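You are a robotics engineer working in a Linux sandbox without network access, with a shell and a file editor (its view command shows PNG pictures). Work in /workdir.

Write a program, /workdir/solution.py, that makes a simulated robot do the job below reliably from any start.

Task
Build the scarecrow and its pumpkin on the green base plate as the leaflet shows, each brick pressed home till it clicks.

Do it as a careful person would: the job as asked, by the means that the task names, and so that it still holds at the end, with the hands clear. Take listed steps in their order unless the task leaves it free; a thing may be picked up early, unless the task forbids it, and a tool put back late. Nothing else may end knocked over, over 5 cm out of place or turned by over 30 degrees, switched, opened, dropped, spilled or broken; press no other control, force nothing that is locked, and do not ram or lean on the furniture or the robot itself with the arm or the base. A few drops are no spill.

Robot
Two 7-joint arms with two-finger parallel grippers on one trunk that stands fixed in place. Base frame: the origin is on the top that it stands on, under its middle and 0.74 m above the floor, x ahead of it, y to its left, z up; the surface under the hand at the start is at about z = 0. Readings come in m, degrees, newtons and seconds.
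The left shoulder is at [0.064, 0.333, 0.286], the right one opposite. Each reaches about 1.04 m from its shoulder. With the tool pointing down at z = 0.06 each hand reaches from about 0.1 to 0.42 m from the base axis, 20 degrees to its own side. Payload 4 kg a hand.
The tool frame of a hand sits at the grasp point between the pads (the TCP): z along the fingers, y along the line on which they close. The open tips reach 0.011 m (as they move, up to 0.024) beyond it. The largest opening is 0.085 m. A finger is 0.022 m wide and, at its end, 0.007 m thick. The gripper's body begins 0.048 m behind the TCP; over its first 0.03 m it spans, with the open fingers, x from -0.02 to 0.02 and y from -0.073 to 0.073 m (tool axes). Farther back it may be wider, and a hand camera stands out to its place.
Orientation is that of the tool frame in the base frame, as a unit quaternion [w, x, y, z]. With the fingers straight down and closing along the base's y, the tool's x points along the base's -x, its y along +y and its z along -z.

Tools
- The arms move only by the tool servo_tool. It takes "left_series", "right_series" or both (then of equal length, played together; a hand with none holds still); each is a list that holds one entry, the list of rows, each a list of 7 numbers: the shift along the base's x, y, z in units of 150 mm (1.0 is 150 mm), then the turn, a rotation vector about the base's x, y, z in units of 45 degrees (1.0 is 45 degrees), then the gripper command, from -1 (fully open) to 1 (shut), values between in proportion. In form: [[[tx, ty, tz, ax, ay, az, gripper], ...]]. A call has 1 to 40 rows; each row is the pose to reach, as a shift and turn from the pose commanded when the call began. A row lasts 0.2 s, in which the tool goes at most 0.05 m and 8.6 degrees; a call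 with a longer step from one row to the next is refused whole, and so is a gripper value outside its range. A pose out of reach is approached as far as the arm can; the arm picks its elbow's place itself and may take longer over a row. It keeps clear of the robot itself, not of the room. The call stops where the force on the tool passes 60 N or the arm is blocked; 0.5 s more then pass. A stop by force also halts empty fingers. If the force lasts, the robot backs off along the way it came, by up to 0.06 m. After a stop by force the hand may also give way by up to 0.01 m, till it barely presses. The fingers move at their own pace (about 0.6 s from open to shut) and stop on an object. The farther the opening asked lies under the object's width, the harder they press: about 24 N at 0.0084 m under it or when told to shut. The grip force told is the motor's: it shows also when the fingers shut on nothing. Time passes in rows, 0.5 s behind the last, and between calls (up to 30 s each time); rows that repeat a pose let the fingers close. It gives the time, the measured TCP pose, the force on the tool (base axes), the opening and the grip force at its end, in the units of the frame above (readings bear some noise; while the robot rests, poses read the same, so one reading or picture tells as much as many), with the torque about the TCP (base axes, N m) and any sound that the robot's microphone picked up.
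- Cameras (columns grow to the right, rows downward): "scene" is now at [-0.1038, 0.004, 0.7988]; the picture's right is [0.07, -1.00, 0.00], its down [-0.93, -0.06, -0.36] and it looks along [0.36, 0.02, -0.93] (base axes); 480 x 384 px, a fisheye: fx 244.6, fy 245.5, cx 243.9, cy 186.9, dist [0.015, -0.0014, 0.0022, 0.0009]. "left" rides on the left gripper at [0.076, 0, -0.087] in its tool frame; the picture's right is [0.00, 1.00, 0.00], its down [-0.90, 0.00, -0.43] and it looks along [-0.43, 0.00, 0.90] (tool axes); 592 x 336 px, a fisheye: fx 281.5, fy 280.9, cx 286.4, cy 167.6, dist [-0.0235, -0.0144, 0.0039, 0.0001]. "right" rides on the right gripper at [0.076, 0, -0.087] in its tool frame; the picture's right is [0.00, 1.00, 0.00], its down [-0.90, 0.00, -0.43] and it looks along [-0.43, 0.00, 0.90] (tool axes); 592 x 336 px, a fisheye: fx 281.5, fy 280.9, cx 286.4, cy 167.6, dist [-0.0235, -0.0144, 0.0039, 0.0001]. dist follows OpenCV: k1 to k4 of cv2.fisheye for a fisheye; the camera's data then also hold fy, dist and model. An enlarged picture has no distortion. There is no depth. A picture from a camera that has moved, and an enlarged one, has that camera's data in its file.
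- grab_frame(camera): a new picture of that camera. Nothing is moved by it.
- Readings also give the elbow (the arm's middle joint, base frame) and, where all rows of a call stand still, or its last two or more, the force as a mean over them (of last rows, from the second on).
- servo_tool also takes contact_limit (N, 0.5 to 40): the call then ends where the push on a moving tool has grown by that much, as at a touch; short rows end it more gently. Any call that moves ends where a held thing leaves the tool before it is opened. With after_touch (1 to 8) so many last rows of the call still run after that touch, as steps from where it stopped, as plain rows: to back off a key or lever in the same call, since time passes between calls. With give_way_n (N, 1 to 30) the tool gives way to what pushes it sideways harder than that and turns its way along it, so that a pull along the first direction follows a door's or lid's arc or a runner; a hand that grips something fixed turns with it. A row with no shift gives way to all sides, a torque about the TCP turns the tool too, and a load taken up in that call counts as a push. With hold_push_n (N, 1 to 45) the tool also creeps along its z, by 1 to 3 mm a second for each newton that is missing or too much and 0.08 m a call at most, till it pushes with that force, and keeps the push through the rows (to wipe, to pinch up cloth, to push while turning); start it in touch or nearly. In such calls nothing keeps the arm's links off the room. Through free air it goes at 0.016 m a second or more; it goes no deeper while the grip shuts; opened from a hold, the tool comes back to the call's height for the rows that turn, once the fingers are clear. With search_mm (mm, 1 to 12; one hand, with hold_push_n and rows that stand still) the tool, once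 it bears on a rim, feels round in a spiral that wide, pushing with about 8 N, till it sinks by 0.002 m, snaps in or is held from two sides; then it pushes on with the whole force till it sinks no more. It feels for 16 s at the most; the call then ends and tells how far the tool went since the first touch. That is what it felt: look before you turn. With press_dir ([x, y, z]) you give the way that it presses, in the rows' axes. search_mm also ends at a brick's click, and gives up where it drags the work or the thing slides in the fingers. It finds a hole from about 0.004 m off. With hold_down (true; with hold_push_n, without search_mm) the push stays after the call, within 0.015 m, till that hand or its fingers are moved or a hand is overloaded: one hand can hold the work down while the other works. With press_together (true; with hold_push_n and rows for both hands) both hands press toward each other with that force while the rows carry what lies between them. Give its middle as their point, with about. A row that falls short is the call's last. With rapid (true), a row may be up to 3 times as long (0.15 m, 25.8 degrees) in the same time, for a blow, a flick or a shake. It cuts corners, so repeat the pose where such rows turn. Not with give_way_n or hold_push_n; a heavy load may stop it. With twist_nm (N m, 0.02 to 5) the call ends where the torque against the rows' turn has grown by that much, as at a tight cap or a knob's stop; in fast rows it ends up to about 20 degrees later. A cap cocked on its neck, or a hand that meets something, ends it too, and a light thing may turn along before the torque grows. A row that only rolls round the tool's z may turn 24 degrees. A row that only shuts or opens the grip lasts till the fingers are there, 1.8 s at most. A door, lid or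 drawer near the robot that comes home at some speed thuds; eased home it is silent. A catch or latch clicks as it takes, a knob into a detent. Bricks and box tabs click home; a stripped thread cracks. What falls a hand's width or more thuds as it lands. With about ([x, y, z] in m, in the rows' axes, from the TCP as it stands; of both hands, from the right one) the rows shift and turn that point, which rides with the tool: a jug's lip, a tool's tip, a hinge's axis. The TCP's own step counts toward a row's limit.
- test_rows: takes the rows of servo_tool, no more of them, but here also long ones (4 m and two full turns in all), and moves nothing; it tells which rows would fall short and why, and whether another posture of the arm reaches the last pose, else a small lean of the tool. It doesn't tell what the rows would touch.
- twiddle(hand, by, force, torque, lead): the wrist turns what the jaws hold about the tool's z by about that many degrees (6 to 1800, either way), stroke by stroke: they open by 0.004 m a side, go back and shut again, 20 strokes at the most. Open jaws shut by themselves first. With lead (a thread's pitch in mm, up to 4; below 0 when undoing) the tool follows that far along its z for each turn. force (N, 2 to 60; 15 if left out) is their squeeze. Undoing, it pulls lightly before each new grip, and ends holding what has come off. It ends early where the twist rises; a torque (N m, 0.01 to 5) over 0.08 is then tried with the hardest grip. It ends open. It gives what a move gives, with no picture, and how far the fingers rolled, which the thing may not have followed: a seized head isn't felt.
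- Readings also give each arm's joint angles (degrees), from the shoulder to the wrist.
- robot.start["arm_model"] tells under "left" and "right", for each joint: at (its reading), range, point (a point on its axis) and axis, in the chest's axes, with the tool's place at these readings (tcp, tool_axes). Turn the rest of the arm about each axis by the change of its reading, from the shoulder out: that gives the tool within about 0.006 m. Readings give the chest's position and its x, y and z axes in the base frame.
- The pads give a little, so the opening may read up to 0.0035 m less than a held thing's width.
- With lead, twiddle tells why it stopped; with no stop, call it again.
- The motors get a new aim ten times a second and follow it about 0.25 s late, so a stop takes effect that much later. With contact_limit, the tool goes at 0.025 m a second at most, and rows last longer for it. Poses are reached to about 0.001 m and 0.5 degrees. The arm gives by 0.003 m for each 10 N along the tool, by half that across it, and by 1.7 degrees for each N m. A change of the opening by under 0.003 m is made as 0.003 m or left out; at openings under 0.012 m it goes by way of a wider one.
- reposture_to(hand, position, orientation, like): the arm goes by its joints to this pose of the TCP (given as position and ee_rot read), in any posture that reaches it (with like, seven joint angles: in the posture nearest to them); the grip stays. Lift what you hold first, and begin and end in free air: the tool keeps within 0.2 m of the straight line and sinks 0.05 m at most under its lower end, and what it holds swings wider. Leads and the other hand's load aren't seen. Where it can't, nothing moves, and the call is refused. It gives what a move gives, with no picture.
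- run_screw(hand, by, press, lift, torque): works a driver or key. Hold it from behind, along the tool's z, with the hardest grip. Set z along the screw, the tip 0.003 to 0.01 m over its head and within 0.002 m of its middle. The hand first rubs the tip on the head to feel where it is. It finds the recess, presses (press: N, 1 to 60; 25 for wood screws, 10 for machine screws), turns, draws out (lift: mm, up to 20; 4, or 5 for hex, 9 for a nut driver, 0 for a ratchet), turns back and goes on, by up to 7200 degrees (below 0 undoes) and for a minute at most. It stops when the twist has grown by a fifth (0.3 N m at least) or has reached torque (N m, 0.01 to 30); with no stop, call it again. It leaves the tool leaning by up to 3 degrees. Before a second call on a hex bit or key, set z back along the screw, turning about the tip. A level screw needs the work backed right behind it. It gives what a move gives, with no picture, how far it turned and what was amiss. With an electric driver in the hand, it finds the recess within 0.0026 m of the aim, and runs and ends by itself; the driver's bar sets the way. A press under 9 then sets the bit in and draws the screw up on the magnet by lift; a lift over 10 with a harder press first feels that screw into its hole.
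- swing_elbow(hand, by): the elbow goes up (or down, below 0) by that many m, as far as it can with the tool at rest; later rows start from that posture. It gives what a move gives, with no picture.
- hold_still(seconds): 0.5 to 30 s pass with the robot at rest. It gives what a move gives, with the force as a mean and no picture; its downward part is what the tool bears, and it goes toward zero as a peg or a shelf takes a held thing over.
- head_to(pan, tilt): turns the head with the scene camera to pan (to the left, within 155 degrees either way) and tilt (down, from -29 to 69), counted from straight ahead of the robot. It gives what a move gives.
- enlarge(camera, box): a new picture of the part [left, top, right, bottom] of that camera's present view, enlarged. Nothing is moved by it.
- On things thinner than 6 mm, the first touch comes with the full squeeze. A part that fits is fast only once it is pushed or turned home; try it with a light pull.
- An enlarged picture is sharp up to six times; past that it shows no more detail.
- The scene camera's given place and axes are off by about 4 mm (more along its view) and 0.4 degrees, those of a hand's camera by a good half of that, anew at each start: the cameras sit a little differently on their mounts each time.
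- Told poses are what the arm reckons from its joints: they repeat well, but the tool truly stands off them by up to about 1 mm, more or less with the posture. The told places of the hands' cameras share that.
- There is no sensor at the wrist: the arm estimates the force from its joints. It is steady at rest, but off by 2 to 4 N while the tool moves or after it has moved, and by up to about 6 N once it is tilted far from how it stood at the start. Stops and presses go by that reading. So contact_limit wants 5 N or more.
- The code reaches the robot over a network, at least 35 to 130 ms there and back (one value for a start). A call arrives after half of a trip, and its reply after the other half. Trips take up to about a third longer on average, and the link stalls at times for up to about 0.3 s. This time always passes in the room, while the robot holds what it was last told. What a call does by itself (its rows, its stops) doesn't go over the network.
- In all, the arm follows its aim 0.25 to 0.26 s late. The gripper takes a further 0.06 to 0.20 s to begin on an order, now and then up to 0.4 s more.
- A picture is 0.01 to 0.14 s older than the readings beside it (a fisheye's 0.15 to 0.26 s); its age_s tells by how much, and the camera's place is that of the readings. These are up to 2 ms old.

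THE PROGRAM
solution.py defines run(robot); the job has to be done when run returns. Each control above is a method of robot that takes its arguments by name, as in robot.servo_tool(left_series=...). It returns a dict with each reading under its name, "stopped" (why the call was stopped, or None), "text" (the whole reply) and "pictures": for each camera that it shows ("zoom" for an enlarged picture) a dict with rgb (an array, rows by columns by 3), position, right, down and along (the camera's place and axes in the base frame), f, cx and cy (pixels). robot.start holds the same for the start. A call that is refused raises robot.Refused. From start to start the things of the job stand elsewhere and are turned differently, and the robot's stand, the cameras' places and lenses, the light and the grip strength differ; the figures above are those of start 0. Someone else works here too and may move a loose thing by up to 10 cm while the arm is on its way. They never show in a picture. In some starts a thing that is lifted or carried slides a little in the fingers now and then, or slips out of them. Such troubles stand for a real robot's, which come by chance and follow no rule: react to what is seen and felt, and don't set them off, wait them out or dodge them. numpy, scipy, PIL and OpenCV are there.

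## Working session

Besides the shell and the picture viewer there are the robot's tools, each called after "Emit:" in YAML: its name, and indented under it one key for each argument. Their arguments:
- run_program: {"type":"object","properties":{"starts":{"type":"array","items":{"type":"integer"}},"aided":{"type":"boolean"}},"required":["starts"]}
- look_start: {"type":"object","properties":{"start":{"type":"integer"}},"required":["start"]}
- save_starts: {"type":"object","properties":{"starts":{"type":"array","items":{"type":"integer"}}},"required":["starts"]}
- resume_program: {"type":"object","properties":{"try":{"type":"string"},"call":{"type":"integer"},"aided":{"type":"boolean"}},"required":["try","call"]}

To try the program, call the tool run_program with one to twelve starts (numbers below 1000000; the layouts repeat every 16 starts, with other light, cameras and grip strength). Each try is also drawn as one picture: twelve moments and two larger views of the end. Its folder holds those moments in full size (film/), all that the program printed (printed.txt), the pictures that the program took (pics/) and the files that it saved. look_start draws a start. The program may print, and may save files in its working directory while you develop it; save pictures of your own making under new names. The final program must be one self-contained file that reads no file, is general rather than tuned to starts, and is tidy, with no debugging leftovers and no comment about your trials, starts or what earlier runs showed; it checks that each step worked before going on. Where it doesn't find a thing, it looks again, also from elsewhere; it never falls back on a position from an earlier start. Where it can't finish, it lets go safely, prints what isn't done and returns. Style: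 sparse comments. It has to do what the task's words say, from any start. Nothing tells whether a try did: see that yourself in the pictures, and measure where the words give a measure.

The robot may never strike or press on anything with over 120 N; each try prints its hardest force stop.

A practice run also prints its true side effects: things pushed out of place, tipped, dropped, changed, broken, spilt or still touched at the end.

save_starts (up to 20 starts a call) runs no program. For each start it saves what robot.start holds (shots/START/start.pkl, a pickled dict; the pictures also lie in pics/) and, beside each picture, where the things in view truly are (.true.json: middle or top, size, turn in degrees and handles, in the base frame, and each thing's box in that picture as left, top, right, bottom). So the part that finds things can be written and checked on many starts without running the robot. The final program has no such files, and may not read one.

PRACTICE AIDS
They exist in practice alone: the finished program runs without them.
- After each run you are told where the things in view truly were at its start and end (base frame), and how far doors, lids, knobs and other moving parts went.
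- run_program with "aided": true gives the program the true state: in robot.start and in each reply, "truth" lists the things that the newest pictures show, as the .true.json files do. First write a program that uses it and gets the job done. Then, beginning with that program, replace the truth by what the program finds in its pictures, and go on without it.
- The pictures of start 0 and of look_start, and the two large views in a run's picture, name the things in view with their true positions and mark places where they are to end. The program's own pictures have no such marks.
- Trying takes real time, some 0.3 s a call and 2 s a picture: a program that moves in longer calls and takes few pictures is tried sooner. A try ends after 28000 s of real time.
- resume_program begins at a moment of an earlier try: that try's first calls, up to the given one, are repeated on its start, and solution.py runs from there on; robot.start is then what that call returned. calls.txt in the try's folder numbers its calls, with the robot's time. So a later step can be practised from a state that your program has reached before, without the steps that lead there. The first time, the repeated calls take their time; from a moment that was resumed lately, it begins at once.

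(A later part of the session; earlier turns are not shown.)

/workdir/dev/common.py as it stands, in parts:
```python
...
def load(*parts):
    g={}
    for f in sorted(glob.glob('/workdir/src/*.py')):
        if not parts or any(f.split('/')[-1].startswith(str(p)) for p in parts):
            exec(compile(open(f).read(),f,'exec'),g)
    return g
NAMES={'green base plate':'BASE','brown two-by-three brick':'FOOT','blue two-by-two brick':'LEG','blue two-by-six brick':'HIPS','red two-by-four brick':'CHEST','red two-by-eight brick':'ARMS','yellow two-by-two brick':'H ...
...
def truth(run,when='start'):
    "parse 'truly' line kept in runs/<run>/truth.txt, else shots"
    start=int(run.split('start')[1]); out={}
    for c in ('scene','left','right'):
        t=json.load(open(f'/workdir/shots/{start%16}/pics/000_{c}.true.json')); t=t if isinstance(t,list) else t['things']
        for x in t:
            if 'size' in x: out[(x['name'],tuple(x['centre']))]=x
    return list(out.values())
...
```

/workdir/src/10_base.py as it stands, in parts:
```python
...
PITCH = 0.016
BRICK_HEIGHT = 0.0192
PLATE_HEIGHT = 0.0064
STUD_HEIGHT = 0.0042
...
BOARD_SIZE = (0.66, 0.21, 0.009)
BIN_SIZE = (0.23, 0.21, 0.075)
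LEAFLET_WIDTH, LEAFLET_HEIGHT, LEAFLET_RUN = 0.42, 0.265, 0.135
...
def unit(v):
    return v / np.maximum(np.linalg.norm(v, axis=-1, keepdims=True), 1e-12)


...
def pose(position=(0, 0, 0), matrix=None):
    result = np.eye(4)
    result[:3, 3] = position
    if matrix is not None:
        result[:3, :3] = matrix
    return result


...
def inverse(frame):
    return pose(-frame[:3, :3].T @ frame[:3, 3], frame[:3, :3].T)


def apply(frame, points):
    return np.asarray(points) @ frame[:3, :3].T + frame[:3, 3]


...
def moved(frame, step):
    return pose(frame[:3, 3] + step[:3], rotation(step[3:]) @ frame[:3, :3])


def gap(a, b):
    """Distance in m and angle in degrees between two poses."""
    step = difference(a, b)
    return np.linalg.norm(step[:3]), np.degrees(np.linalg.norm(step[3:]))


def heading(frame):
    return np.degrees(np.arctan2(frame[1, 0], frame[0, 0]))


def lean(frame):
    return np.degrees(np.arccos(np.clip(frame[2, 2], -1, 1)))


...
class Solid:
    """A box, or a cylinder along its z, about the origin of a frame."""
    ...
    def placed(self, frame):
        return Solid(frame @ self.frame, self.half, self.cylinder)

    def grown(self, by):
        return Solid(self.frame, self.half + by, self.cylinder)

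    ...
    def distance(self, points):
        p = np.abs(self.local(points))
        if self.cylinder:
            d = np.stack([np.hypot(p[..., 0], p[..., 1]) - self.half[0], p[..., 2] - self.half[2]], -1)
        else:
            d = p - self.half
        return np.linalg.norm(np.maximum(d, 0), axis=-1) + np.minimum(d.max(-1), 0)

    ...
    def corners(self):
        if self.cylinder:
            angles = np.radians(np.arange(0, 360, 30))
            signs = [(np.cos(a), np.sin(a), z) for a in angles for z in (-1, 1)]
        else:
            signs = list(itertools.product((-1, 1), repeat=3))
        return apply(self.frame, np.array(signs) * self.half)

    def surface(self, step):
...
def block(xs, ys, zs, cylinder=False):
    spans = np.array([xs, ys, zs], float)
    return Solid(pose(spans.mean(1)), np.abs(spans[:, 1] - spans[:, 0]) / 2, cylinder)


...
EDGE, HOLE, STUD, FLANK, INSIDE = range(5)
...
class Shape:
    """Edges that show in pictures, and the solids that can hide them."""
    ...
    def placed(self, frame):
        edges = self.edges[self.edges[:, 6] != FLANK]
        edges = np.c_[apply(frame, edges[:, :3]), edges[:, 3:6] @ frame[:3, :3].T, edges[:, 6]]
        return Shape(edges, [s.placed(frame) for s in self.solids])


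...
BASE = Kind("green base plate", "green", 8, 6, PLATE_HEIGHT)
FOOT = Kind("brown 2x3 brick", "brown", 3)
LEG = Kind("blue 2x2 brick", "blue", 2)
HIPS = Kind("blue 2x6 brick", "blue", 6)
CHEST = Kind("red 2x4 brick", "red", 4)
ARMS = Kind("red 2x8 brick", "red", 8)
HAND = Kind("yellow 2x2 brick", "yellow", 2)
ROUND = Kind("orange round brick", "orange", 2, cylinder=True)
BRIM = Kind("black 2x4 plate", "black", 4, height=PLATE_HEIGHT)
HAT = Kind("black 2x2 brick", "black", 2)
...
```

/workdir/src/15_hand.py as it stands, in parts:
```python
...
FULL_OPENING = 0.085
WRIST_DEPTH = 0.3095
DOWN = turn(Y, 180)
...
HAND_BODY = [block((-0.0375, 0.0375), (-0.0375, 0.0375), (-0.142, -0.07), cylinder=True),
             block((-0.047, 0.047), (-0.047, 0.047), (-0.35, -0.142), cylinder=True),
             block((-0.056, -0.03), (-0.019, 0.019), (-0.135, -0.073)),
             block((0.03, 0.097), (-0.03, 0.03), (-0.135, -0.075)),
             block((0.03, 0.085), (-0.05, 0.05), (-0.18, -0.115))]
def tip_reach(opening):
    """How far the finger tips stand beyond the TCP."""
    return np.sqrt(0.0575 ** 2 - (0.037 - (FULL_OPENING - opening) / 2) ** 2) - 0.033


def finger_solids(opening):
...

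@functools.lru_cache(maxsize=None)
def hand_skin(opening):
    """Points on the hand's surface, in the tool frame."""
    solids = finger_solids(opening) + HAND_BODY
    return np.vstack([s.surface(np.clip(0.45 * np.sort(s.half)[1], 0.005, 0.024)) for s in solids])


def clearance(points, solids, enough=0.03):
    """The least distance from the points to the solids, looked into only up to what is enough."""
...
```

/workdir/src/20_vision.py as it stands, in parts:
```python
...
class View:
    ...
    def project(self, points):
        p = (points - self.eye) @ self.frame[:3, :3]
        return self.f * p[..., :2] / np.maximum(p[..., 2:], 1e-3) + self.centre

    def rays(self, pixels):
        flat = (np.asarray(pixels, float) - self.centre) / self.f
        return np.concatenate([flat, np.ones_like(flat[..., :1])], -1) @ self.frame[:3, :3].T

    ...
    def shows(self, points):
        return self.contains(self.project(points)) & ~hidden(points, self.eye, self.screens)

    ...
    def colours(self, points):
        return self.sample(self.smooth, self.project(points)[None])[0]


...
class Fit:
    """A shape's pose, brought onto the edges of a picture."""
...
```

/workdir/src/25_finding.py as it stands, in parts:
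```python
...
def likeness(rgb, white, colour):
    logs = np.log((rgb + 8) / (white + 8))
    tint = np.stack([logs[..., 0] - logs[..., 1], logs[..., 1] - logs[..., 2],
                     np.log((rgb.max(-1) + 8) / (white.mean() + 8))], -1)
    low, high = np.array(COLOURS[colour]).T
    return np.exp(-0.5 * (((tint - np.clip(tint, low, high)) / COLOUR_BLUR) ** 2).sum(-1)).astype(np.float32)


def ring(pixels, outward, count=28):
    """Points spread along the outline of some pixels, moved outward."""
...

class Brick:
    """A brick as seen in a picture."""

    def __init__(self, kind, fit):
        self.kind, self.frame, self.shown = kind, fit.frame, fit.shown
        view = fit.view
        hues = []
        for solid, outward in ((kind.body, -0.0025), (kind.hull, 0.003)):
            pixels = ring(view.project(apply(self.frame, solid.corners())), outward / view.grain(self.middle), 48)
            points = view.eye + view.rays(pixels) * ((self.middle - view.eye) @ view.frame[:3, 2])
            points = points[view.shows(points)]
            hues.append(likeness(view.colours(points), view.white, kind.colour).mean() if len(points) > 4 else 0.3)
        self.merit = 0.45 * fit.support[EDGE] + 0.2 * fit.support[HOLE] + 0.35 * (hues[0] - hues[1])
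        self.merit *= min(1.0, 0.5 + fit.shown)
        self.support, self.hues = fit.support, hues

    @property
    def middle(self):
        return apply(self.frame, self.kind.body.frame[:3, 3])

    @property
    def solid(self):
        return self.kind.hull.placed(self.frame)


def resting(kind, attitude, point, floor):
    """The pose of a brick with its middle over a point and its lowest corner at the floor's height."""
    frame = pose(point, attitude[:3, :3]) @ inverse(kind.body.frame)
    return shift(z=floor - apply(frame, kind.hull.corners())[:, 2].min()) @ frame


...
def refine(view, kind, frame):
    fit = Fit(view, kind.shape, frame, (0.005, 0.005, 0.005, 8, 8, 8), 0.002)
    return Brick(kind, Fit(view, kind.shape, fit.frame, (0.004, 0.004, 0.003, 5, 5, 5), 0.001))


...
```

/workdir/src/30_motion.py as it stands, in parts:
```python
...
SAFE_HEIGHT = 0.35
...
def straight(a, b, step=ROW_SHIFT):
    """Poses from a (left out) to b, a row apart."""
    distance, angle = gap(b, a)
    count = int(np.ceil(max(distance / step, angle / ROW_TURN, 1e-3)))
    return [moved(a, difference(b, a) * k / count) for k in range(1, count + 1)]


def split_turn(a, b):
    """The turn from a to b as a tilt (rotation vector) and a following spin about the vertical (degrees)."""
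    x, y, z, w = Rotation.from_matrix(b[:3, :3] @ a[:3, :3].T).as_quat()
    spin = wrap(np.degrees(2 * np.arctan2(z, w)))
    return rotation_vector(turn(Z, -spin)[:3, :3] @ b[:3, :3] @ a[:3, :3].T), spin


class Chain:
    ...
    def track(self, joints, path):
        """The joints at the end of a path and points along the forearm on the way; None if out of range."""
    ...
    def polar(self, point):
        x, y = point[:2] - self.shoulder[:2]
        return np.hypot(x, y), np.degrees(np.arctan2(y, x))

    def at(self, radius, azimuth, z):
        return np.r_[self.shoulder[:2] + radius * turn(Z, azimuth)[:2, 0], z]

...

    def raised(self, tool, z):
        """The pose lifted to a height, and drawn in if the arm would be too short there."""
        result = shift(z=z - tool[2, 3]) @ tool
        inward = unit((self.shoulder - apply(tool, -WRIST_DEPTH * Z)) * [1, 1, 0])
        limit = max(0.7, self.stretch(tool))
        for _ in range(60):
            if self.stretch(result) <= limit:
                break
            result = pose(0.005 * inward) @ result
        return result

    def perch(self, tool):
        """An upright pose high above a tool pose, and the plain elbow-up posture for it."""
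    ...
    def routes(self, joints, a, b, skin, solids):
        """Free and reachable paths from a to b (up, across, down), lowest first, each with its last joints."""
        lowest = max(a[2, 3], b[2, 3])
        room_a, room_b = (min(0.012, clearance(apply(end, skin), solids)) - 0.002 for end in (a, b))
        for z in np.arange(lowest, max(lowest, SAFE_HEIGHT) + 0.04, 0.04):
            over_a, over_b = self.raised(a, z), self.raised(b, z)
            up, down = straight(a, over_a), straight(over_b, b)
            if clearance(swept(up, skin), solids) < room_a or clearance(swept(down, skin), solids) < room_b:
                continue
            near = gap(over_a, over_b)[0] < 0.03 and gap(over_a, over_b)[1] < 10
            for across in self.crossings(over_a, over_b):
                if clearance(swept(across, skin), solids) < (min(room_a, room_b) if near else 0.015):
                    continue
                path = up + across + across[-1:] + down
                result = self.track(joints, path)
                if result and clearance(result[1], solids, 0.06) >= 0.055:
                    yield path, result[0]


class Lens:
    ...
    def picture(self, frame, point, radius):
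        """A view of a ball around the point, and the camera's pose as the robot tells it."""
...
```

View /tmp/a.png

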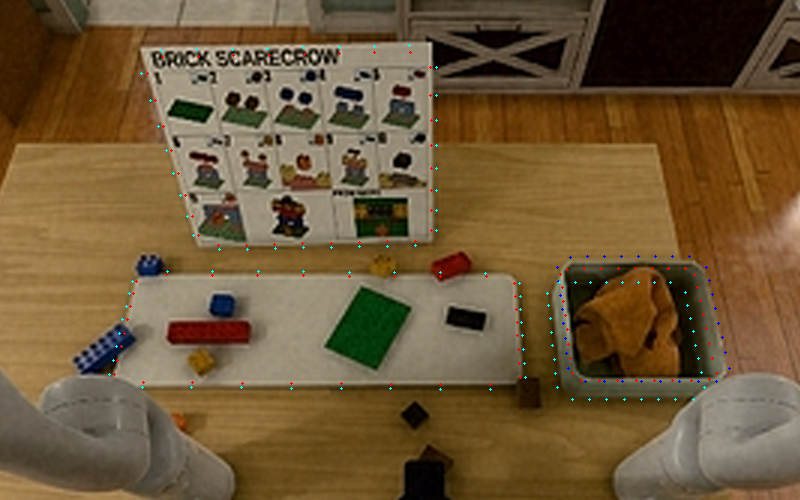

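```bash
cd /workdir && python3 - <<'EOF'
f='/workdir/src/15_hand.py'; s=open(f).read()
s=s.replace('''@functools.lru_cache(maxsize=None)
def hand_skin(opening):
    """Points on the hand's surface, in the tool frame."""
    solids = finger_solids(opening) + HAND_BODY
    return np.vstack([s.surface(np.clip(0.45 * np.sort(s.half)[1], 0.005, 0.024)) for s in solids])
''','''@functools.lru_cache(maxsize=64)
def hand_skin(opening):
    """Points on the hand's surface, in the tool frame."""
    solids = finger_solids(opening) + HAND_BODY
    return np.vstack([s.surface(np.clip(0.5 * np.sort(s.half)[1], 0.005, 0.024)) for s in solids])
''')
s+='''

def hand_room(tool, opening, solids):
    """The room round the finger tips; the rest of the hand counts as a little thicker than it is."""
    skin = hand_skin(opening)
    tips = skin[:, 2] > tip_reach(opening) - 0.03
    return min(clearance(apply(tool, skin[tips]), solids), clearance(apply(tool, skin[~tips]), solids) - 0.007)
'''
open(f,'w').write(s)
f='/workdir/src/25_finding.py'; s=open(f).read()
s=s.replace('''class Brick:
    """A brick as seen in a picture."""

    def __init__(self, kind, fit):
        self.kind, self.frame, self.shown = kind, fit.frame, fit.shown
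        view = fit.view
        hues = []
        for solid, outward in ((kind.body, -0.0025), (kind.hull, 0.003)):
            pixels = ring(view.project(apply(self.frame, solid.corners())), outward / view.grain(self.middle), 48)
            points = view.eye + view.rays(pixels) * ((self.middle - view.eye) @ view.frame[:3, 2])
            points = points[view.shows(points)]
            hues.append(likeness(view.colours(points), view.white, kind.colour).mean() if len(points) > 4 else 0.3)
        self.merit = 0.45 * fit.support[EDGE] + 0.2 * fit.support[HOLE] + 0.35 * (hues[0] - hues[1])
        self.merit *= min(1.0, 0.5 + fit.shown)
        self.support, self.hues = fit.support, hues
''','''def merit_of(kind, fit):
    """From 0 to 1: how well the edges, the studs and the colour of a fitted brick bear it out."""
    view, grain = fit.view, fit.view.grain(fit.frame[:3, 3])
    hues = []
    for solid, outward in ((kind.body, -0.0025), (kind.hull, 0.003)):
        pixels = ring(view.project(apply(fit.frame, solid.corners())), outward / grain, 48)
        points = view.eye + view.rays(pixels) * grain * view.f
        points = points[view.shows(points)]
        hues.append(likeness(view.colours(points), view.white, kind.colour).mean() if len(points) > 4 else 0.3)
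    merit = 0.45 * fit.support[EDGE] + 0.2 * fit.support[HOLE] + 0.35 * (hues[0] - hues[1])
    return merit * min(1.0, 0.5 + 0.6 * fit.shown)


class Brick:
    """A loose brick, and how sure the sight of it was."""

    def __init__(self, kind, frame, merit=1.0):
        self.kind, self.frame, self.merit = kind, frame, merit
''')
s=s.replace('''    return Brick(kind, Fit(view, kind.shape, fit.frame, (0.004, 0.004, 0.003, 5, 5, 5), 0.001))
''','''    fit = Fit(view, kind.shape, fit.frame, (0.004, 0.004, 0.003, 5, 5, 5), 0.001)
    return Brick(kind, fit.frame, merit_of(kind, fit))
''')
open(f,'w').write(s)
EOF
cat > src/40_world.py <<'EOF'


# ---------------------------------------------------------------- the table and what is on it

class Step:
    """A brick of the leaflet: its middle in studs from the plate's middle, and the height it stands at."""

    def __init__(self, name, kind, across, back, height, angle=0):
        self.name, self.kind = name, kind
        self.seat = shift(across * PITCH, back * PITCH, height + kind.height) @ turn(Z, angle)


STEPS = [
    Step("left boot", FOOT, -2, 0.5, 0, 90),
    Step("right boot", FOOT, 2, 0.5, 0, 90),
    Step("left leg", LEG, -2, 1, BRICK_HEIGHT),
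    Step("right leg", LEG, 2, 1, BRICK_HEIGHT),
    Step("hips", HIPS, 0, 1, 2 * BRICK_HEIGHT),
    Step("chest", CHEST, 0, 1, 3 * BRICK_HEIGHT),
    Step("arms", ARMS, 0, 1, 4 * BRICK_HEIGHT),
    Step("left hand", HAND, -3, 1, 5 * BRICK_HEIGHT),
    Step("right hand", HAND, 3, 1, 5 * BRICK_HEIGHT),
    Step("head", ROUND, 0, 1, 5 * BRICK_HEIGHT),
    Step("brim", BRIM, 0, 1, 6 * BRICK_HEIGHT),
    Step("hat", HAT, 0, 1, 6 * BRICK_HEIGHT + PLATE_HEIGHT),
    Step("pumpkin", ROUND, 0, -2, 0),
]

TABLE = block((-2, 2), (-2, 2), (-1, 0))
BOARD = block((-BOARD_SIZE[0] / 2, BOARD_SIZE[0] / 2), (-BOARD_SIZE[1] / 2, BOARD_SIZE[1] / 2), (0, BOARD_SIZE[2]))
BIN = block((-BIN_SIZE[0] / 2, BIN_SIZE[0] / 2), (-BIN_SIZE[1] / 2, BIN_SIZE[1] / 2), (0, BIN_SIZE[2] + 0.02))
LEAFLET = [Solid(SHEET @ shift(z=-0.03), (LEAFLET_WIDTH / 2, SHEET_LENGTH / 2, 0.03)),
           block((-LEAFLET_WIDTH / 2, LEAFLET_WIDTH / 2), (0.03, 0.13), (0, LEAFLET_HEIGHT / 2))]


def rod(a, b, radius):
    a, b = np.array(a, float), np.array(b, float)
    along = unit(b - a)
    side = unit(np.cross(along, np.eye(3)[np.abs(along).argmin()]))
    frame = pose((a + b) / 2, np.c_[side, np.cross(along, side), along])
    return Solid(frame, (radius, radius, np.linalg.norm(b - a) / 2), cylinder=True)


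MAST = [rod((0, 0, 0), (0, 0, 0.06), 0.052), block((-0.12, 0.072), (-0.027, 0.027), (0.055, 0.115)),
        rod((0, 0, 0.1), (-0.125, 0, 0.66), 0.022)]


class World:
    def __init__(self, shoulders):
        self.plate = self.board = self.leaflet = self.bin = None
        self.built, self.loose = [], []
        self.trunk = list(MAST)
        for shoulder in shoulders:
            self.trunk += [rod(shoulder * [1, 1, 0], shoulder, 0.05), rod(shoulder - 0.06 * Z, shoulder + 0.05 * Z, 0.072)]

    def structure(self):
        """The plate with the bricks that are on it, in the plate's frame."""
        parts = [BASE.shape] + [step.kind.shape.placed(step.seat) for step in self.built]
        return Shape(np.vstack([part.edges for part in parts]), [s for part in parts for s in part.solids])

    def tower(self):
        return [step.kind.hull.placed(self.plate @ step.seat) for step in self.built]

    def top(self):
        return self.plate[2, 3] + STUD_HEIGHT + max([0] + [step.seat[2, 3] for step in self.built])

    def furniture(self):
        solids = [] if self.leaflet is None else [s.placed(self.leaflet) for s in LEAFLET]
        return solids + ([] if self.bin is None else [BIN.placed(self.bin)])

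    def ground(self):
        return [TABLE] + ([] if self.board is None else [BOARD.grown([0.003, 0.003, 0]).placed(self.board)])

    def things(self, but=None):
        solids = self.trunk + [s.grown(0.005) for s in self.furniture()]
        if self.plate is not None:
            solids += [BASE.hull.placed(self.plate)] + self.tower()
        return solids + [brick.solid for brick in self.loose if brick is not but]

    def solids(self, but=None):
        return self.ground() + self.things(but)

    def off_board(self, point):
        """How far a point is beyond the board's edge; below zero on the board."""
        if self.board is None:
            return np.inf
        return (np.abs(apply(inverse(self.board), point))[..., :2] - BOARD.half[:2]).max(-1)

    def floor(self, point):
        return BOARD_SIZE[2] if self.off_board(point) < 0 else 0.0

    def free_spots(self, brick):
        """Places on the board with the most room round them."""
        grid = np.mgrid[-0.28:0.29:0.035, -0.06:0.07:0.03, BOARD_SIZE[2]:1].reshape(3, -1).T
        points = apply(self.board, grid)
        room = np.min([solid.distance(points + 0.01 * Z) for solid in self.things(brick)], 0)
        room = np.minimum(room, 0.03 - self.off_board(points)) - brick.kind.radius
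        return [(point, min(space, 0.05)) for point, space in zip(points, room) if space > 0.02]

    def nudge(self, offset):
        """Shifts all that the head camera placed."""
        for name in ("board", "leaflet", "bin"):
            if getattr(self, name) is not None:
                setattr(self, name, pose(offset) @ getattr(self, name))
        for brick in self.loose:
            brick.frame = pose(offset) @ brick.frame
EOF
cat > src/50_planning.py <<'EOF'


# ---------------------------------------------------------------- choosing grasps

LOOKING_DISTANCE = 0.075
RELEASE_GAP = 0.004
AXES = np.vstack([np.eye(3), -np.eye(3)])


def upward(kind, frame):
    """The direction in the brick that points up."""
    up = AXES[(AXES @ frame[2, :3]).argmax()]
    return unit(frame[2, :3] * [1, 1, 0]) if kind.cylinder and not up[2] else up


def extent(solid, direction):
    if solid.cylinder:
        return np.hypot(*direction[:2]) * solid.half[0] + abs(direction[2]) * solid.half[2]
    return np.abs(direction) @ solid.half


class Grasp:
    """The tool's pose in the brick's frame, and the fingers' opening on the way there."""

    def __init__(self, tool, width, opening, cost):
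        self.tool, self.width, self.opening, self.cost = tool, width, opening, cost


def grasps(kind, frame, tilts):
    up = upward(kind, frame)
    box = kind.body if up[2] > 0 else kind.hull
    if kind.cylinder:
        closings = [turn(Z, a)[:3, 0] for a in range(0, 360, 45)] if up[2] else [np.cross(up, Z), np.cross(Z, up)]
    else:
        closings = [axis for axis in AXES if not axis @ up]
    height = 2 * extent(box, up)
    depths = {height - 0.0012: 0} if height < 0.012 else {min(height - 0.006, 0.024): 0, min(height - 0.0105, 0.018): 0.6}
    for closing in closings:
        width, along = 2 * extent(box, closing), np.cross(up, closing)
        spare = extent(box, along) - 0.01
        offsets = [0.0] + [s * d for d in (0.006, 0.016, 0.032, 0.048) if d < spare and not kind.cylinder for s in (1, -1)]
        for tilt, offset, depth, space in itertools.product(tilts, offsets, depths, (0.008, 0.0035)):
            matrix = np.c_[along, closing, -up] @ turn(Y, tilt)[:3, :3]
            slope = abs(np.sin(np.radians(tilt)))
            if width + 2 * space > FULL_OPENING or depth - 0.011 * slope < 0.001:
                continue
            tip = box.frame[:3, 3] + along * (offset + 0.007 * matrix[:, 2] @ along)
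            tip = tip + up * (height / 2 - depth + 0.011 * slope)
            cost = abs(tilt) * (0.15 if height < 0.012 else 0.04) + 120 * abs(offset) + depths[depth]
            cost += 20 * max(width - 0.032, 0) + (0.5 if space < 0.005 else 0)
            yield Grasp(pose(tip - matrix[:, 2] * tip_reach(width), matrix), width, width + 2 * space, cost)


def cargo_skin(kind, grasp):
    return np.vstack([hand_skin(grasp.width), apply(inverse(grasp.tool), kind.skin)])


def lifted(tool):
    return shift(z=0.025) @ tool @ shift(z=-0.025)


class Goal:
    """Where a brick is to go; with no step it is only put down."""

    def __init__(self, frame, step=None, cost=0.0):
        self.frame, self.step, self.cost = frame, step, cost


class Plan:
    def __init__(self, arm, brick, grasp, goal, cost):
        self.arm, self.brick, self.grasp, self.goal, self.cost = arm, brick, grasp, goal, cost
        self.tool = brick.frame @ grasp.tool
        self.approach = self.tool @ shift(z=-LOOKING_DISTANCE)


class Planner:
    def __init__(self, world):
        self.world = world
        self.barred = []

    def above(self, goal, kind, held):
        """The tool's pose from which a held brick goes straight down to its goal."""
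        rise = 0.045
        if goal.step:
            rise = max(rise, self.world.top() + 0.025 + kind.height - goal.frame[2, 3])
        return shift(z=rise) @ goal.frame @ inverse(held)

    def strain(self, arm, tool):
        """A cost for working near the ends of the arm's reach."""
        stretch = arm.chain.stretch(tool)
        if not 0.25 < stretch < 0.726 or any(a is arm and gap(tool, t)[0] < 0.03 and gap(tool, t)[1] < 12 for a, t in self.barred):
            return np.inf
        return 12 * max(stretch - 0.64, 0) + 12 * max(0.3 - stretch, 0)

    def arrival(self, arm, target, opening, solids):
        """The joints with which the empty hand gets to a pose, or None."""
        if gap(arm.aim, target)[0] < 0.05 and gap(arm.aim, target)[1] < 20:
            start, joints = arm.aim, arm.joints
        else:
            start, joints = arm.chain.perch(target)
        route = next(arm.chain.routes(joints, start, target, hand_skin(opening), solids), None)
        return route and route[1]

    def delivery(self, arm, joints, start, kind, grasp, goal, solids):
        """Whether a held brick can be brought to its goal."""
        tool, above = goal.frame @ grasp.tool, self.above(goal, kind, inverse(grasp.tool))
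        routes = arm.chain.routes(joints, start, above, cargo_skin(kind, grasp), solids)
        return any(arm.chain.track(end, straight(above, shift(z=-0.008) @ tool)) for _, end in itertools.islice(routes, 3))

    def best_goal(self, arm, joints, start, kind, grasp, goals, solids):
        options = []
        for goal in goals:
            tool = goal.frame @ grasp.tool
            options.append((goal.cost + self.strain(arm, tool) + 0.003 * gap(tool, start)[1], goal, tool))
        tries = 0
        for cost, goal, tool in sorted(options, key=lambda option: option[0]):
            if np.isinf(cost) or tries == 3:
                break
            opening = grasp.width + 2 * RELEASE_GAP
            if all(hand_room(shift(z=z) @ tool, opening, solids) > 0.0005 for z in (0, 0.02, 0.05, 0.09)):
                tries += 1
                if self.delivery(arm, joints, start, kind, grasp, goal, solids):
                    return cost, goal
        return np.inf, None

    def plan(self, brick, arms, goals, tilts, limit=np.inf):
        """The cheapest way to pick a brick and bring it to one of goals(grasp), or None."""
        things, ground = self.world.things(brick), self.world.ground()
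        options = []
        for grasp, arm in itertools.product(grasps(brick.kind, brick.frame, tilts), arms):
            tool = brick.frame @ grasp.tool
            cost = grasp.cost + self.strain(arm, tool) + (0.4 if arm.parked else 0)
            if gap(arm.aim, tool)[0] < 0.13:
                cost += min(0.02 * gap(arm.aim, tool)[1], 0.7)
            options.append((cost, arm, grasp, tool))
        best, tries = None, 0
        for cost, arm, grasp, tool in sorted(options, key=lambda option: option[0]):
            if cost >= limit or tries == 60:
                break
            room = min(hand_room(tool @ shift(z=-back), grasp.opening, things) for back in (0, 0.012, 0.03))
            cost += 400 * max(0.005 - room, 0)
            if room < 0.0005 or cost >= limit or hand_room(tool, grasp.width + 0.006, ground) < 0.0003 \
                    or hand_room(tool, grasp.opening, ground) < 0.0003:
                continue
            ends = [goal for goal in goals(grasp) if np.isfinite(self.strain(arm, goal.frame @ grasp.tool))
                    and hand_room(goal.frame @ grasp.tool, grasp.width + 2 * RELEASE_GAP, ground + things) > 0.0005]
            if not ends:
                continue
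            tries += 1
            approach = tool @ shift(z=-LOOKING_DISTANCE)
            joints = self.arrival(arm, approach, grasp.opening, self.world.solids())
            result = joints is not None and arm.chain.track(joints, straight(approach, tool) + straight(tool, lifted(tool)))
            if result:
                more, goal = self.best_goal(arm, result[0], lifted(tool), brick.kind, grasp, ends, ground + things)
                if cost + more < limit:
                    limit = cost + more
                    best = Plan(arm, brick, grasp, goal, limit)
                    limit -= 0.15
        return best

    def seats(self, step):
        return [Goal(self.world.plate @ step.seat @ turn(Z, angle), step) for angle in step.kind.turns]

    def resting_places(self, brick, arms):
        """A few free points on the board that both the given arms and the building arm reach well."""
        def merit(spot):
            point, room = spot
            reach = min(abs(arm.chain.polar(point)[0] - 0.45) for arm in arms)
            return 20 * room - 6 * max(reach - 0.1, 0) - 2 * np.linalg.norm((point - self.world.plate[:3, 3])[:2])
        chosen = []
        for point, _ in sorted(self.world.free_spots(brick), key=merit, reverse=True):
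            if len(chosen) < 4 and all(np.linalg.norm(point - other) > 0.06 for other in chosen):
                chosen.append(point)
        return chosen

    def put_downs(self, brick, attitude, points):
        return [Goal(resting(brick.kind, turn(Z, yaw) @ attitude, point, point[2]), cost=0.2 * k)
                for k, point in enumerate(points) for yaw in range(0, 360, 60)]

    def toward(self, step, brick, arms):
        """The next move that gets a brick nearer to its seat: straight there, or to a better place first."""
        seats = self.seats(step)
        tilts = (0, -10, 10, -18, 18, -25, 25, -32, 32)
        return self.plan(brick, arms, lambda grasp: seats, tilts, limit=3.5) or self.aside(brick, arms)

    def aside(self, brick, arms):
        goals = self.put_downs(brick, np.eye(4), self.resting_places(brick, arms))
        return self.plan(brick, arms, lambda grasp: goals, (0, -12, 12, -24, 24, -34, 34, -44, 44))
EOF
cat >> dev/common.py <<'EOF'
def true_world(g,i):
    "World from saved truth; tilted bricks get leaned over the nearest board edge"
    import numpy as np
    class R: pass
    r=R(); r.start=pickle.load(open(f'/workdir/shots/{i}/start.pkl','rb'))
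    arms=[g['Arm'](r,h) for h in('left','right')]
    w=g['World']([a.chain.shoulder for a in arms]); T=truth(f'start{i}')
    shift,turn,Z=g['shift'],g['turn'],g['Z']
    fr=lambda x,z=0: shift(*x['centre'][:2],z)@turn(Z,x['yaw'])
    w.board=shift(.325,-.23)@turn(Z,-90); w.leaflet=shift(.57,-.23)@turn(Z,-90)
    for x in T:
        if 'board' in x['name']: w.board=fr(x)
        if 'leaflet' in x['name']: w.leaflet=fr(x)@shift(y=-.029)
        if 'green' in x['name']: w.plate=fr(x,.0154)
    w.bin=w.board@shift(.505,-.02)
    for x in T:
        if x['name'] in NAMES and 'green' not in x['name']:
            k=g[NAMES[x['name']]]; p=g['apply'](g['inverse'](w.board),x['centre'])
            j=(np.abs(p[:2])-[.33,.105]).argmax(); out=w.board[:3,j]*np.sign(p[j])
            A=turn(np.cross(Z,out),x['tilt'])@turn(Z,x['yaw'])
            w.loose.append(g['Brick'](k,g['pose'](x['centre'],A[:3,:3])@g['inverse'](k.hull.frame)))
            b=w.loose[-1]; b.frame=shift(z=x['foot_top_z'][0]-g['apply'](b.frame,k.body.corners())[:,2].min())@b.frame
    return w,arms
EOF
cat > /tmp/t7.py <<'EOF'
import sys; sys.path.insert(0,'/workdir/dev')
from common import *
g=load(); globals().update(g)
for i in map(int,sys.argv[1:]):
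    w,arms=true_world(g,i); P=Planner(w); t=time.time(); out=[]
    for a in arms: a.parked=True; a.aim=shift(z=1)
    if w.plate[:3,1]@(w.leaflet-w.plate)[:3,3]<0: w.plate=w.plate@turn(Z,180)
    for st in STEPS:
        for k in range(3):
            t0=time.time()
            ps=[p for p in (P.toward(st,b,arms) for b in w.loose if b.kind is st.kind) if p]
            if not ps: out.append(st.name+':NONE'); w.built.append(st); break
            p=min(ps,key=lambda p:p.cost+(0 if p.goal.step else 3))
            for a in arms: a.parked=a is not p.arm
            tilt=180-lean(p.grasp.tool)
            out.append('%s%s%.1f%s'%(p.arm.name[0].upper(),'' if p.goal.step else '*',p.cost,'/%d'%round(tilt) if tilt>1 else '')+('(%.0fs)'%(time.time()-t0) if time.time()-t0>4 else ''))
            if p.goal.step: w.loose.remove(p.brick); w.built.append(st); break
            p.brick.frame=p.goal.frame
    print(i,'%.0fs'%(time.time()-t),*out,flush=True)
EOF
export OMP_NUM_THREADS=1 OPENBLAS_NUM_THREADS=1; (python3 /tmp/t7.py 0 1 2 3 4 5 6 7 > /tmp/o1 2>&1 &  python3 /tmp/t7.py 8 9 10 11 12 13 14 15 > /tmp/o2 2>&1; wait); cat /tmp/o1 /tmp/o2
```

```text
0 3s L0.6 L0.7/18 L0.0 L0.0 L0.0 R0.6 R0.3 R0.0 R0.5/10 R0.0 R*2.6/12 R0.0 L2.3/32 R1.5/25
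1 11s R1.2/10 R*3.1/44 R0.2 R0.1 R0.5/10 R0.2 R0.5 R0.0 R0.1 R0.7/10 R0.0 R0.1 R1.4/32 R*0.1 R*0.0 R*0.0
2 8s R1.8/32 R1.9/32 R0.1 R0.9/18 R0.1 R0.3 R0.0 R0.4 R0.8/18 R0.1 R0.1 R2.8/25 R*0.5/12 R*0.0 R*0.0
3 6s L1.5/10 L1.6/32 L0.1 L0.1 L0.1 L0.7 L1.8/10 L0.9/18 R1.4 L0.9/10 L0.2 L0.1 L2.0/32
4 3s R0.7 R2.1/32 R0.1 R0.5/10 R0.1 R0.0 R0.2 R0.0 R0.1 R0.1 R0.2 R1.3/25 R1.2/25
5 4s R2.0/32 R2.0/32 R0.1 R0.6/10 R0.1 R0.5 R0.1 R0.1 R1.0/10 R0.1 R0.1 R1.6/32 L1.7/25
6 11s R1.9/25 R2.0/32 L0.4 L0.3 L0.2 R0.7 R0.2 R0.3 R0.5/10 R1.0/25 R1.4 R*1.9/44 R0.1 R*1.3/24 R*0.0 R*0.0
7 12s L1.2/18(4s) R*3.7/44(4s) R0.0 R0.0 R0.1 L0.4 L1.1/10 L0.0 R0.5 right hand:NONE R0.1 R0.0 L0.9/10 L1.5/25
8 7s R0.6 R0.7/10 R0.0 R0.9/18 R0.4/10 R0.7/18 R0.0 R0.1 L1.5/25 L0.1 L0.0 L0.3 L*0.7/12 L1.7/25
9 5s R2.5/32 R1.9/25 R0.0 R1.2/10 L0.8 R0.5 R0.2 R0.1 R1.3/32 R0.1 R0.1 R2.1 R1.1/25
10 13s R2.6/32 right boot:NONE R0.3 R0.4 R0.2 R0.2 R0.1 R0.1 R0.5/10 R0.1 R0.2 R1.4/32 R*0.5/12 R*0.0 R*0.0
11 14s R1.0/10 R*2.0/44 R0.1 R0.3 R0.1 R0.2 R0.1 R0.1 R0.0 R0.1 R0.1 R0.0 R2.0 L*1.0/12 L*0.0(4s) L*0.0
12 10s R1.6/18 R1.7/32 R0.0 R0.1 R0.2 R0.1 R0.0 R0.0 R0.1 R0.1 R*2.5/12 R0.2 R1.2/25 R*0.6/12 R*0.0 R*0.0
13 2s R0.5 R0.2 R0.0 R0.5/10 L1.6/25 R0.9 R0.2 R0.0 L0.5 L0.0 L1.0 R2.1/32 R1.2/25
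14 10s L0.6 L1.1/18 L0.0 L0.1 L0.2 L0.1 L1.0/10 L0.1 L1.3/32 L1.1/18 L*2.5/12 L0.2 L0.1 R*1.4/24 L1.8/25
15 8s L1.3/18 R1.9/25 R0.0 R0.1 R0.0 R0.2 R0.1 R0.1 R0.4 R0.1 R0.6 R0.7/10 R*0.4 R*0.0 R*0.0
```

```bash
cd /workdir && cat > /tmp/t8.py <<'EOF'
import sys; sys.path.insert(0,'/workdir/dev')
from common import *
g=load(); globals().update(g)
np.set_printoptions(suppress=True,precision=3,linewidth=200)
for i,kind in ((7,HAND),(10,FOOT),(7,FOOT),(1,FOOT)):
    w,arms=true_world(g,i); P=Planner(w)
    for a in arms: a.parked=True; a.aim=shift(z=1)
    for b in w.loose:
        if b.kind is not kind: continue
        th=w.things(b); d=[s.distance(b.solid.surface(.004)).min() for s in th]
        print(i,kind.name,b.middle,'yaw %.0f lean %.0f'%(heading(b.frame),lean(b.frame)),'off',w.off_board(b.middle).round(3),'near',[(int(k),round(d[k],3)) for k in np.argsort(d)[:2]],[np.round(a.chain.polar(b.middle),2) for a in arms])
        from collections import Counter
        c=Counter()
        for gr in grasps(kind,b.frame,(0,-12,12,-24,24,-34,34,-44,44)):
            for a in arms:
                tool=b.frame@gr.tool
                if np.isinf(P.strain(a,tool)): c[a.name,'strain']+=1; continue
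                if min(hand_room(tool@shift(z=-k),gr.opening,th) for k in (0,.012,.03))<.0005: c[a.name,'things']+=1; continue
                if hand_room(tool,gr.opening,w.ground())<.0003: c[a.name,'ground']+=1; continue
                c[a.name,'ok']+=1
                if c[a.name,'ok']%10==1: c[a.name,'arrive',P.arrival(a,tool@shift(z=-.075),gr.opening,w.solids()) is not None]+=1
        print('   ',sorted(c.items(),key=str))
EOF
python3 /tmp/t8.py | sed 's/np.float64//g'
```

```text
7 yellow 2x2 brick [ 0.447 -0.07   0.015] yaw -139 lean 14 off 0.017 near [(10, (0.025)), (7, (0.033))] [array([  0.56, -45.92]), array([ 0.47, 33.85])]
    [(('left', 'arrive', False), 1), (('left', 'arrive', True), 6), (('left', 'ok'), 64), (('left', 'strain'), 24), (('left', 'things'), 56), (('right', 'arrive', True), 7), (('right', 'ok'), 64), (('right', 'strain'), 8), (('right', 'things'), 72)]
7 yellow 2x2 brick [0.092 0.167 0.01 ] yaw 131 lean 0 off 0.128 near [(3, (0.095)), (19, (0.104))] [array([  0.17, -78.94]), array([ 0.5, 86.3])]
    [(('left', 'arrive', True), 2), (('left', 'ok'), 20), (('left', 'strain'), 96), (('left', 'things'), 28), (('right', 'arrive', False), 3), (('right', 'arrive', True), 5), (('right', 'ok'), 80), (('right', 'things'), 64)]
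10 brown 2x3 brick [ 0.185 -0.564  0.01 ] yaw -2 lean 0 off 0.035 near [(9, (0.034)), (11, (0.118))] [array([  0.9 , -82.06]), array([  0.27, -61.9 ])]
    [(('left', 'arrive', False), 1), (('left', 'ground'), 8), (('left', 'ok'), 8), (('left', 'strain'), 272), (('right', 'arrive', True), 1), (('right', 'ok'), 8), (('right', 'strain'), 120), (('right', 'things'), 160)]
10 brown 2x3 brick [ 0.074 -0.446  0.01 ] yaw 41 lean 0 off 0.146 near [(5, (0.041)), (21, (0.08))] [array([  0.78, -88.99]), array([  0.12, -83.15])]
    [(('left', 'strain'), 192), (('left', 'things'), 96), (('right', 'arrive', False), 3), (('right', 'arrive', True), 3), (('right', 'ok'), 60), (('right', 'strain'), 224), (('right', 'things'), 4)]
7 brown 2x3 brick [ 0.116 -0.443  0.01 ] yaw 102 lean 0 off 0.104 near [(5, (0.05)), (9, (0.078))] [array([  0.77, -85.87]), array([  0.13, -63.58])]
    [(('left', 'strain'), 192), (('left', 'things'), 96), (('right', 'arrive', False), 3), (('right', 'ground'), 2), (('right', 'ok'), 28), (('right', 'strain'), 208), (('right', 'things'), 50)]
7 brown 2x3 brick [ 0.156 -0.294  0.01 ] yaw -163 lean 0 off 0.064 near [(5, (0.029)), (21, (0.056))] [array([  0.63, -81.27]), array([ 0.1 , 20.54])]
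    [(('left', 'arrive', False), 1), (('left', 'arrive', True), 6), (('left', 'ok'), 68), (('left', 'strain'), 24), (('left', 'things'), 196), (('right', 'arrive', False), 1), (('right', 'arrive', True), 4), (('right', 'ok'), 44), (('right', 'strain'), 232), (('right', 'things'), 12)]
1 brown 2x3 brick [ 0.188 -0.555  0.01 ] yaw 9 lean 0 off 0.032 near [(9, (0.045)), (11, (0.105))] [array([  0.89, -81.76]), array([  0.26, -60.36])]
    [(('left', 'strain'), 272), (('left', 'things'), 16), (('right', 'arrive', False), 1), (('right', 'arrive', True), 2), (('right', 'ok'), 24), (('right', 'strain'), 80), (('right', 'things'), 184)]
1 brown 2x3 brick [ 0.254 -0.419  0.019] yaw 176 lean 0 off -0.034 near [(15, (0.015)), (21, (0.025))] [array([  0.77, -75.47]), array([  0.21, -24.66])]
    [(('left', 'arrive', True), 2), (('left', 'ok'), 14), (('left', 'strain'), 256), (('left', 'things'), 18), (('right', 'arrive', False), 4), (('right', 'arrive', True), 7), (('right', 'ok'), 110), (('right', 'strain'), 152), (('right', 'things'), 26)]
```

```bash
cd /workdir && python3 - <<'EOF'
f='/workdir/src/30_motion.py'; s=open(f).read()
s=s.replace('''    def raised(self, tool, z):
        """The pose lifted to a height, and drawn in if the arm would be too short there."""
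        result = shift(z=z - tool[2, 3]) @ tool
        inward''','''    def raised(self, tool, z, straighten=False):
        """The pose lifted to a height, and drawn in if the arm would be too short there."""
        result = shift(z=z - tool[2, 3]) @ tool
        if straighten:
            back = np.r_[0, 0, 0, split_turn(tool, DOWN)[0]] * np.clip((z - tool[2, 3]) / 0.22, 0, 1)
            result = moved(result @ shift(z=-0.6 * WRIST_DEPTH), back) @ shift(z=0.6 * WRIST_DEPTH)
            result[2, 3] = z
        inward''')
s=s.replace('''        for z in np.arange(lowest, max(lowest, SAFE_HEIGHT) + 0.04, 0.04):
            over_a, over_b = self.raised(a, z), self.raised(b, z)
''','''        heights = np.arange(lowest, max(lowest, SAFE_HEIGHT) + 0.03, 0.05)
        for straighten, z in itertools.product((False, True), heights):
            over_a, over_b = self.raised(a, z, straighten), self.raised(b, z, straighten)
''')
open(f,'w').write(s)
f='/workdir/src/50_planning.py'; s=open(f).read()
s=s.replace("for a in range(0, 360, 45)] if up[2]","for a in range(0, 360, 15)] if up[2]")
s+='''
    def choose_facing(self, arms):
        """The plate looks the same both ways round: take the way in which the pumpkin is easiest to set."""
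        world, step = self.world, STEPS[-1]
        loose, world.loose, world.built = world.loose, [], STEPS[:-1]
        options = []
        for plate in (world.plate, world.plate @ turn(Z, 180)):
            world.plate = plate
            stand_in = Brick(step.kind, None)
            stand_in.frame = resting(step.kind, np.eye(4), self.resting_places(stand_in, arms)[0], BOARD_SIZE[2])
            plan = self.plan(stand_in, arms, lambda grasp: self.seats(step), SEATING_TILTS)
            options.append((plan.cost if plan else np.inf, plate))
        world.plate, world.loose, world.built = min(options, key=lambda option: option[0])[1], loose, []
        return [round(o[0], 1) for o in options]  #D
'''
s=s.replace('''        tilts = (0, -10, 10, -18, 18, -25, 25, -32, 32)
        return self.plan(brick, arms, lambda grasp: seats, tilts, limit=3.5)''','''        return self.plan(brick, arms, lambda grasp: seats, SEATING_TILTS, limit=3.5)''')
s=s.replace('''AXES = np''','''SEATING_TILTS = (0, -10, 10, -18, 18, -25, 25, -32, 32)
AXES = np''')
open(f,'w').write(s)
f='/tmp/t7.py'; s=open(f).read()
s=s.replace("    if w.plate[:3,1]@(w.leaflet-w.plate)[:3,3]<0: w.plate=w.plate@turn(Z,180)\n","    out.append([float(x) for x in P.choose_facing(arms)])\n")
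open(f,'w').write(s)
EOF
export OMP_NUM_THREADS=1 OPENBLAS_NUM_THREADS=1; (python3 /tmp/t7.py 0 1 2 3 4 5 6 7 > /tmp/o1 2>&1 &  python3 /tmp/t7.py 8 9 10 11 12 13 14 15 > /tmp/o2 2>&1; wait); cat /tmp/o1 /tmp/o2
```

```text
0 9s [1.4, 1.7] L0.6 L0.7/18 L0.0 L0.0 L0.0 R0.6 R0.3 R0.0 R0.1 R0.0 R*2.6/12 R0.0 L2.3/32 L1.4/25
1 13s [inf, 1.6] R1.2/10 R*3.1/44 R0.2 R0.3 R0.2 R0.3 R0.5 R0.0 R0.1 R0.7/10 R0.0 R0.1 R1.4/32 R1.1/25
2 13s [1.4, inf] R1.8/32 R1.9/32 R0.5 R0.9/18 R0.3 R0.4 R0.0 R0.4 R0.8/18 R0.1 R0.1 R2.8/25 R1.1/25
3 12s [1.9, 1.5] L1.3/10 L1.6/32 L0.1 L0.1 L0.1 L0.7 L1.8/10 L0.5/10 L0.9/18 L0.5/10 L0.2 L0.1 L1.8/32
4 12s [1.6, 1.4] R0.7 R2.1/32 R0.1 R0.5/10 R0.1 R0.0 R0.2 R0.0 R0.1 R0.1 R0.2 R1.3/25 R1.0/25
5 9s [1.6, 1.5] R2.0/32 R2.0/32 R0.1 R0.1 R0.1 R0.5 R0.1 R0.1 R1.0/10 R0.1 R0.1 R1.6/32 L1.5/25
6 14s [inf, 1.5] R1.9/25 R2.0/32 R0.3 L0.4 L0.5 R0.9 R0.4 R0.1 R0.9/10 R1.0/25 R1.5 R*1.9/44 R0.1 R1.5/25
7 24s [1.7, 1.4] L1.2/18(7s) R*3.7/44(7s) R0.0 R0.0 R0.1 L0.4 L1.1/10 L0.0 R0.5 right hand:NONE R0.1 R0.0 L0.9/10 L1.5/25
8 10s [1.7, 1.7] R0.6 R0.7/10 R0.0 R0.9/18 R0.4/10 R0.7/18 R0.0 R0.1 L1.2/18 L0.1 L0.0 L0.3 L1.5/25
9 12s [1.5, 1.9] R2.5/32 R1.9/25 R0.0 R1.2/10 L0.8 R0.5 R0.2 R0.1 R1.3/32 R0.1 R0.1 R2.1 R1.1/25
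10 18s [1.6, inf] R2.4/32 right boot:NONE L0.5 L0.1 L0.1 R0.9 R0.3 R0.3 R0.1 R0.3 R0.3 R1.4/32 R1.1/25
11 19s [inf, 1.5] R1.0/10 R*2.0/44 R0.6 R0.3 L0.5 L0.3 R0.7 R0.2 R0.0 R0.3 R0.1 R0.0 R2.0 L1.6/25
12 14s [1.4, inf] R1.6/18 R1.7/32 R0.2 R0.1 R0.3 R0.1 R0.0 R0.0 R0.1 R0.1 R*2.5/12 R0.2 R1.2/25 R1.0/25
13 11s [1.6, 1.8] R0.5 R0.2 R0.0 R0.5/10 L1.6/25 R0.9 R0.2 R0.0 L0.5 L0.0 L1.0 R2.1/32 R1.4/25
14 16s [1.4, 1.7] L0.6 L1.7/18 L0.0 L0.1 L0.2 L0.1 L1.0/10 L0.1 L1.3/32 L1.1/18 L*2.5/12 L0.2 L0.1 R1.6/25
15 13s [1.6, inf] L1.5/18 R1.9/25 R0.1 R0.3 R0.1 R0.2 R0.1 R0.1 R0.8/18 R0.1 R0.6 R0.7/10 R1.0/25
```

```bash
cd /workdir && cat > /tmp/t9.py <<'EOF'
import sys; sys.path.insert(0,'/workdir/dev')
from common import *
g=load(); globals().update(g)
np.set_printoptions(suppress=True,precision=3,linewidth=200)
for i,kind,k,nb in ((7,HAND,0,8),(7,HAND,1,8),(10,FOOT,0,1),(10,FOOT,1,1)):
    w,arms=true_world(g,i); P=Planner(w); w.built=STEPS[:nb]
    for a in arms: a.parked=True; a.aim=shift(z=1)
    b=[b for b in w.loose if b.kind is kind][k]
    from collections import Counter
    c=Counter(); oa,od=P.arrival,P.delivery
    def arr(arm,t,*a):
        r=oa(arm,t,*a); c['arr',arm.name,round(180-lean(t)),r is not None]+=1; return r
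    def de(arm,j,s,*a):
        r=od(arm,j,s,*a); c['del',arm.name,round(180-lean(s)),r]+=1; return r
    P.arrival,P.delivery=arr,de
    p=P.toward(STEPS[nb],b,arms); print(i,b.middle,p and p.cost,sorted(c.items()))
EOF
python3 /tmp/t9.py
```

```text
7 [ 0.447 -0.07   0.015] 0.9353563299869664 [(('arr', 'left', 11, True), 1), (('arr', 'left', 14, True), 1), (('del', 'left', 11, True), 1), (('del', 'left', 14, True), 1)]
7 [0.092 0.167 0.01 ] 0.526 [(('arr', 'right', 0, True), 1), (('del', 'right', 0, True), 1)]
10 [ 0.185 -0.564  0.01 ] None [(('arr', 'left', 34, False), 4), (('arr', 'left', 44, False), 4), (('arr', 'right', 44, False), 4), (('arr', 'right', 44, True), 4)]
10 [ 0.074 -0.446  0.01 ] 2.7435205580165367 [(('arr', 'right', 32, False), 2), (('arr', 'right', 32, True), 2), (('del', 'right', 32, True), 1)]
```

```bash
cd /workdir && python3 - <<'EOF'
f='/workdir/src/40_world.py'; s=open(f).read()
s=s.replace('''BOARD = block((-BOARD_SIZE[0] / 2, BOARD_SIZE[0] / 2), (-BOARD_SIZE[1] / 2, BOARD_SIZE[1] / 2), (0, BOARD_SIZE[2]))
BIN = block((-BIN_SIZE[0] / 2, BIN_SIZE[0] / 2), (-BIN_SIZE[1] / 2, BIN_SIZE[1] / 2), (0, BIN_SIZE[2] + 0.02))
''','''BOARD, TUB = (Solid(shift(z=size[2] / 2), np.array(size) / 2) for size in (BOARD_SIZE, BIN_SIZE))
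BIN = [TUB, TUB.grown([-0.035, -0.035, 0.025])]
''')
s=s.replace("[BIN.placed(self.bin)])","[s.placed(self.bin) for s in BIN])").replace("s.grown(0.005) for s in self.furniture","s.grown(0.004) for s in self.furniture")
open(f,'w').write(s)
f='/workdir/src/50_planning.py'; s=open(f).read()
s+='''
    def boxed_in(self, brick, arms):
        """Whether the scarecrow, once it has grown, will be in the way of picking this brick."""
        world = self.world
        if np.linalg.norm((brick.middle - world.plate[:3, 3])[:2]) > 0.2:
            return False
        built, loose = world.built, world.loose
        last = max(k for k, step in enumerate(STEPS) if step.kind is brick.kind)
        world.built, world.loose = STEPS[:last], [brick]
        plan = self.toward(STEPS[last], brick, arms)
        world.built, world.loose = built, loose
        return plan is None or plan.cost > 4
'''
open(f,'w').write(s)
f='/tmp/t7.py'; s=open(f).read()
s=s.replace("    for st in STEPS:\n","""    for b in w.loose:
        if P.boxed_in(b,arms):
            p=P.aside(b,arms); out.append('EARLY '+b.kind.colour+(' %.1f'%p.cost if p else ' none'))
            if p: b.frame=p.goal.frame
    for st in STEPS:
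""")
open(f,'w').write(s)
EOF
export OMP_NUM_THREADS=1 OPENBLAS_NUM_THREADS=1; (python3 /tmp/t7.py 1 7 > /tmp/o1 2>&1 &  python3 /tmp/t7.py 10 6 > /tmp/o2 2>&1; wait); cat /tmp/o1 /tmp/o2
```

```text
1 12s [inf, 1.6] R1.2/10 R1.5/10 R0.3 R0.2 R0.3 R0.5 R0.0 R0.1 R0.7/10 R0.0 R0.1 R1.4/32 R1.1/25
7 12s [1.7, 1.4] L1.2/18 R2.1/25 R0.0 R0.1 L0.4 L1.1/10 L0.0 R0.5 R*2.7/12 R0.1 R0.1 R0.0 L0.9/10 L1.5/25
10 16s [1.6, inf] R2.1/10 R2.3/32 L0.5 L0.1 L0.1 R0.9 R0.3 R0.3 R0.1 R0.3 R0.3 R1.4/32 R1.1/25
6 16s [inf, 1.5] R1.9/25 R2.0/32 R0.3 L0.4 L0.5 R0.9 R0.4 R0.1 R0.9/10 R1.0/25 R0.9 R3.1/32 R1.5/25
```

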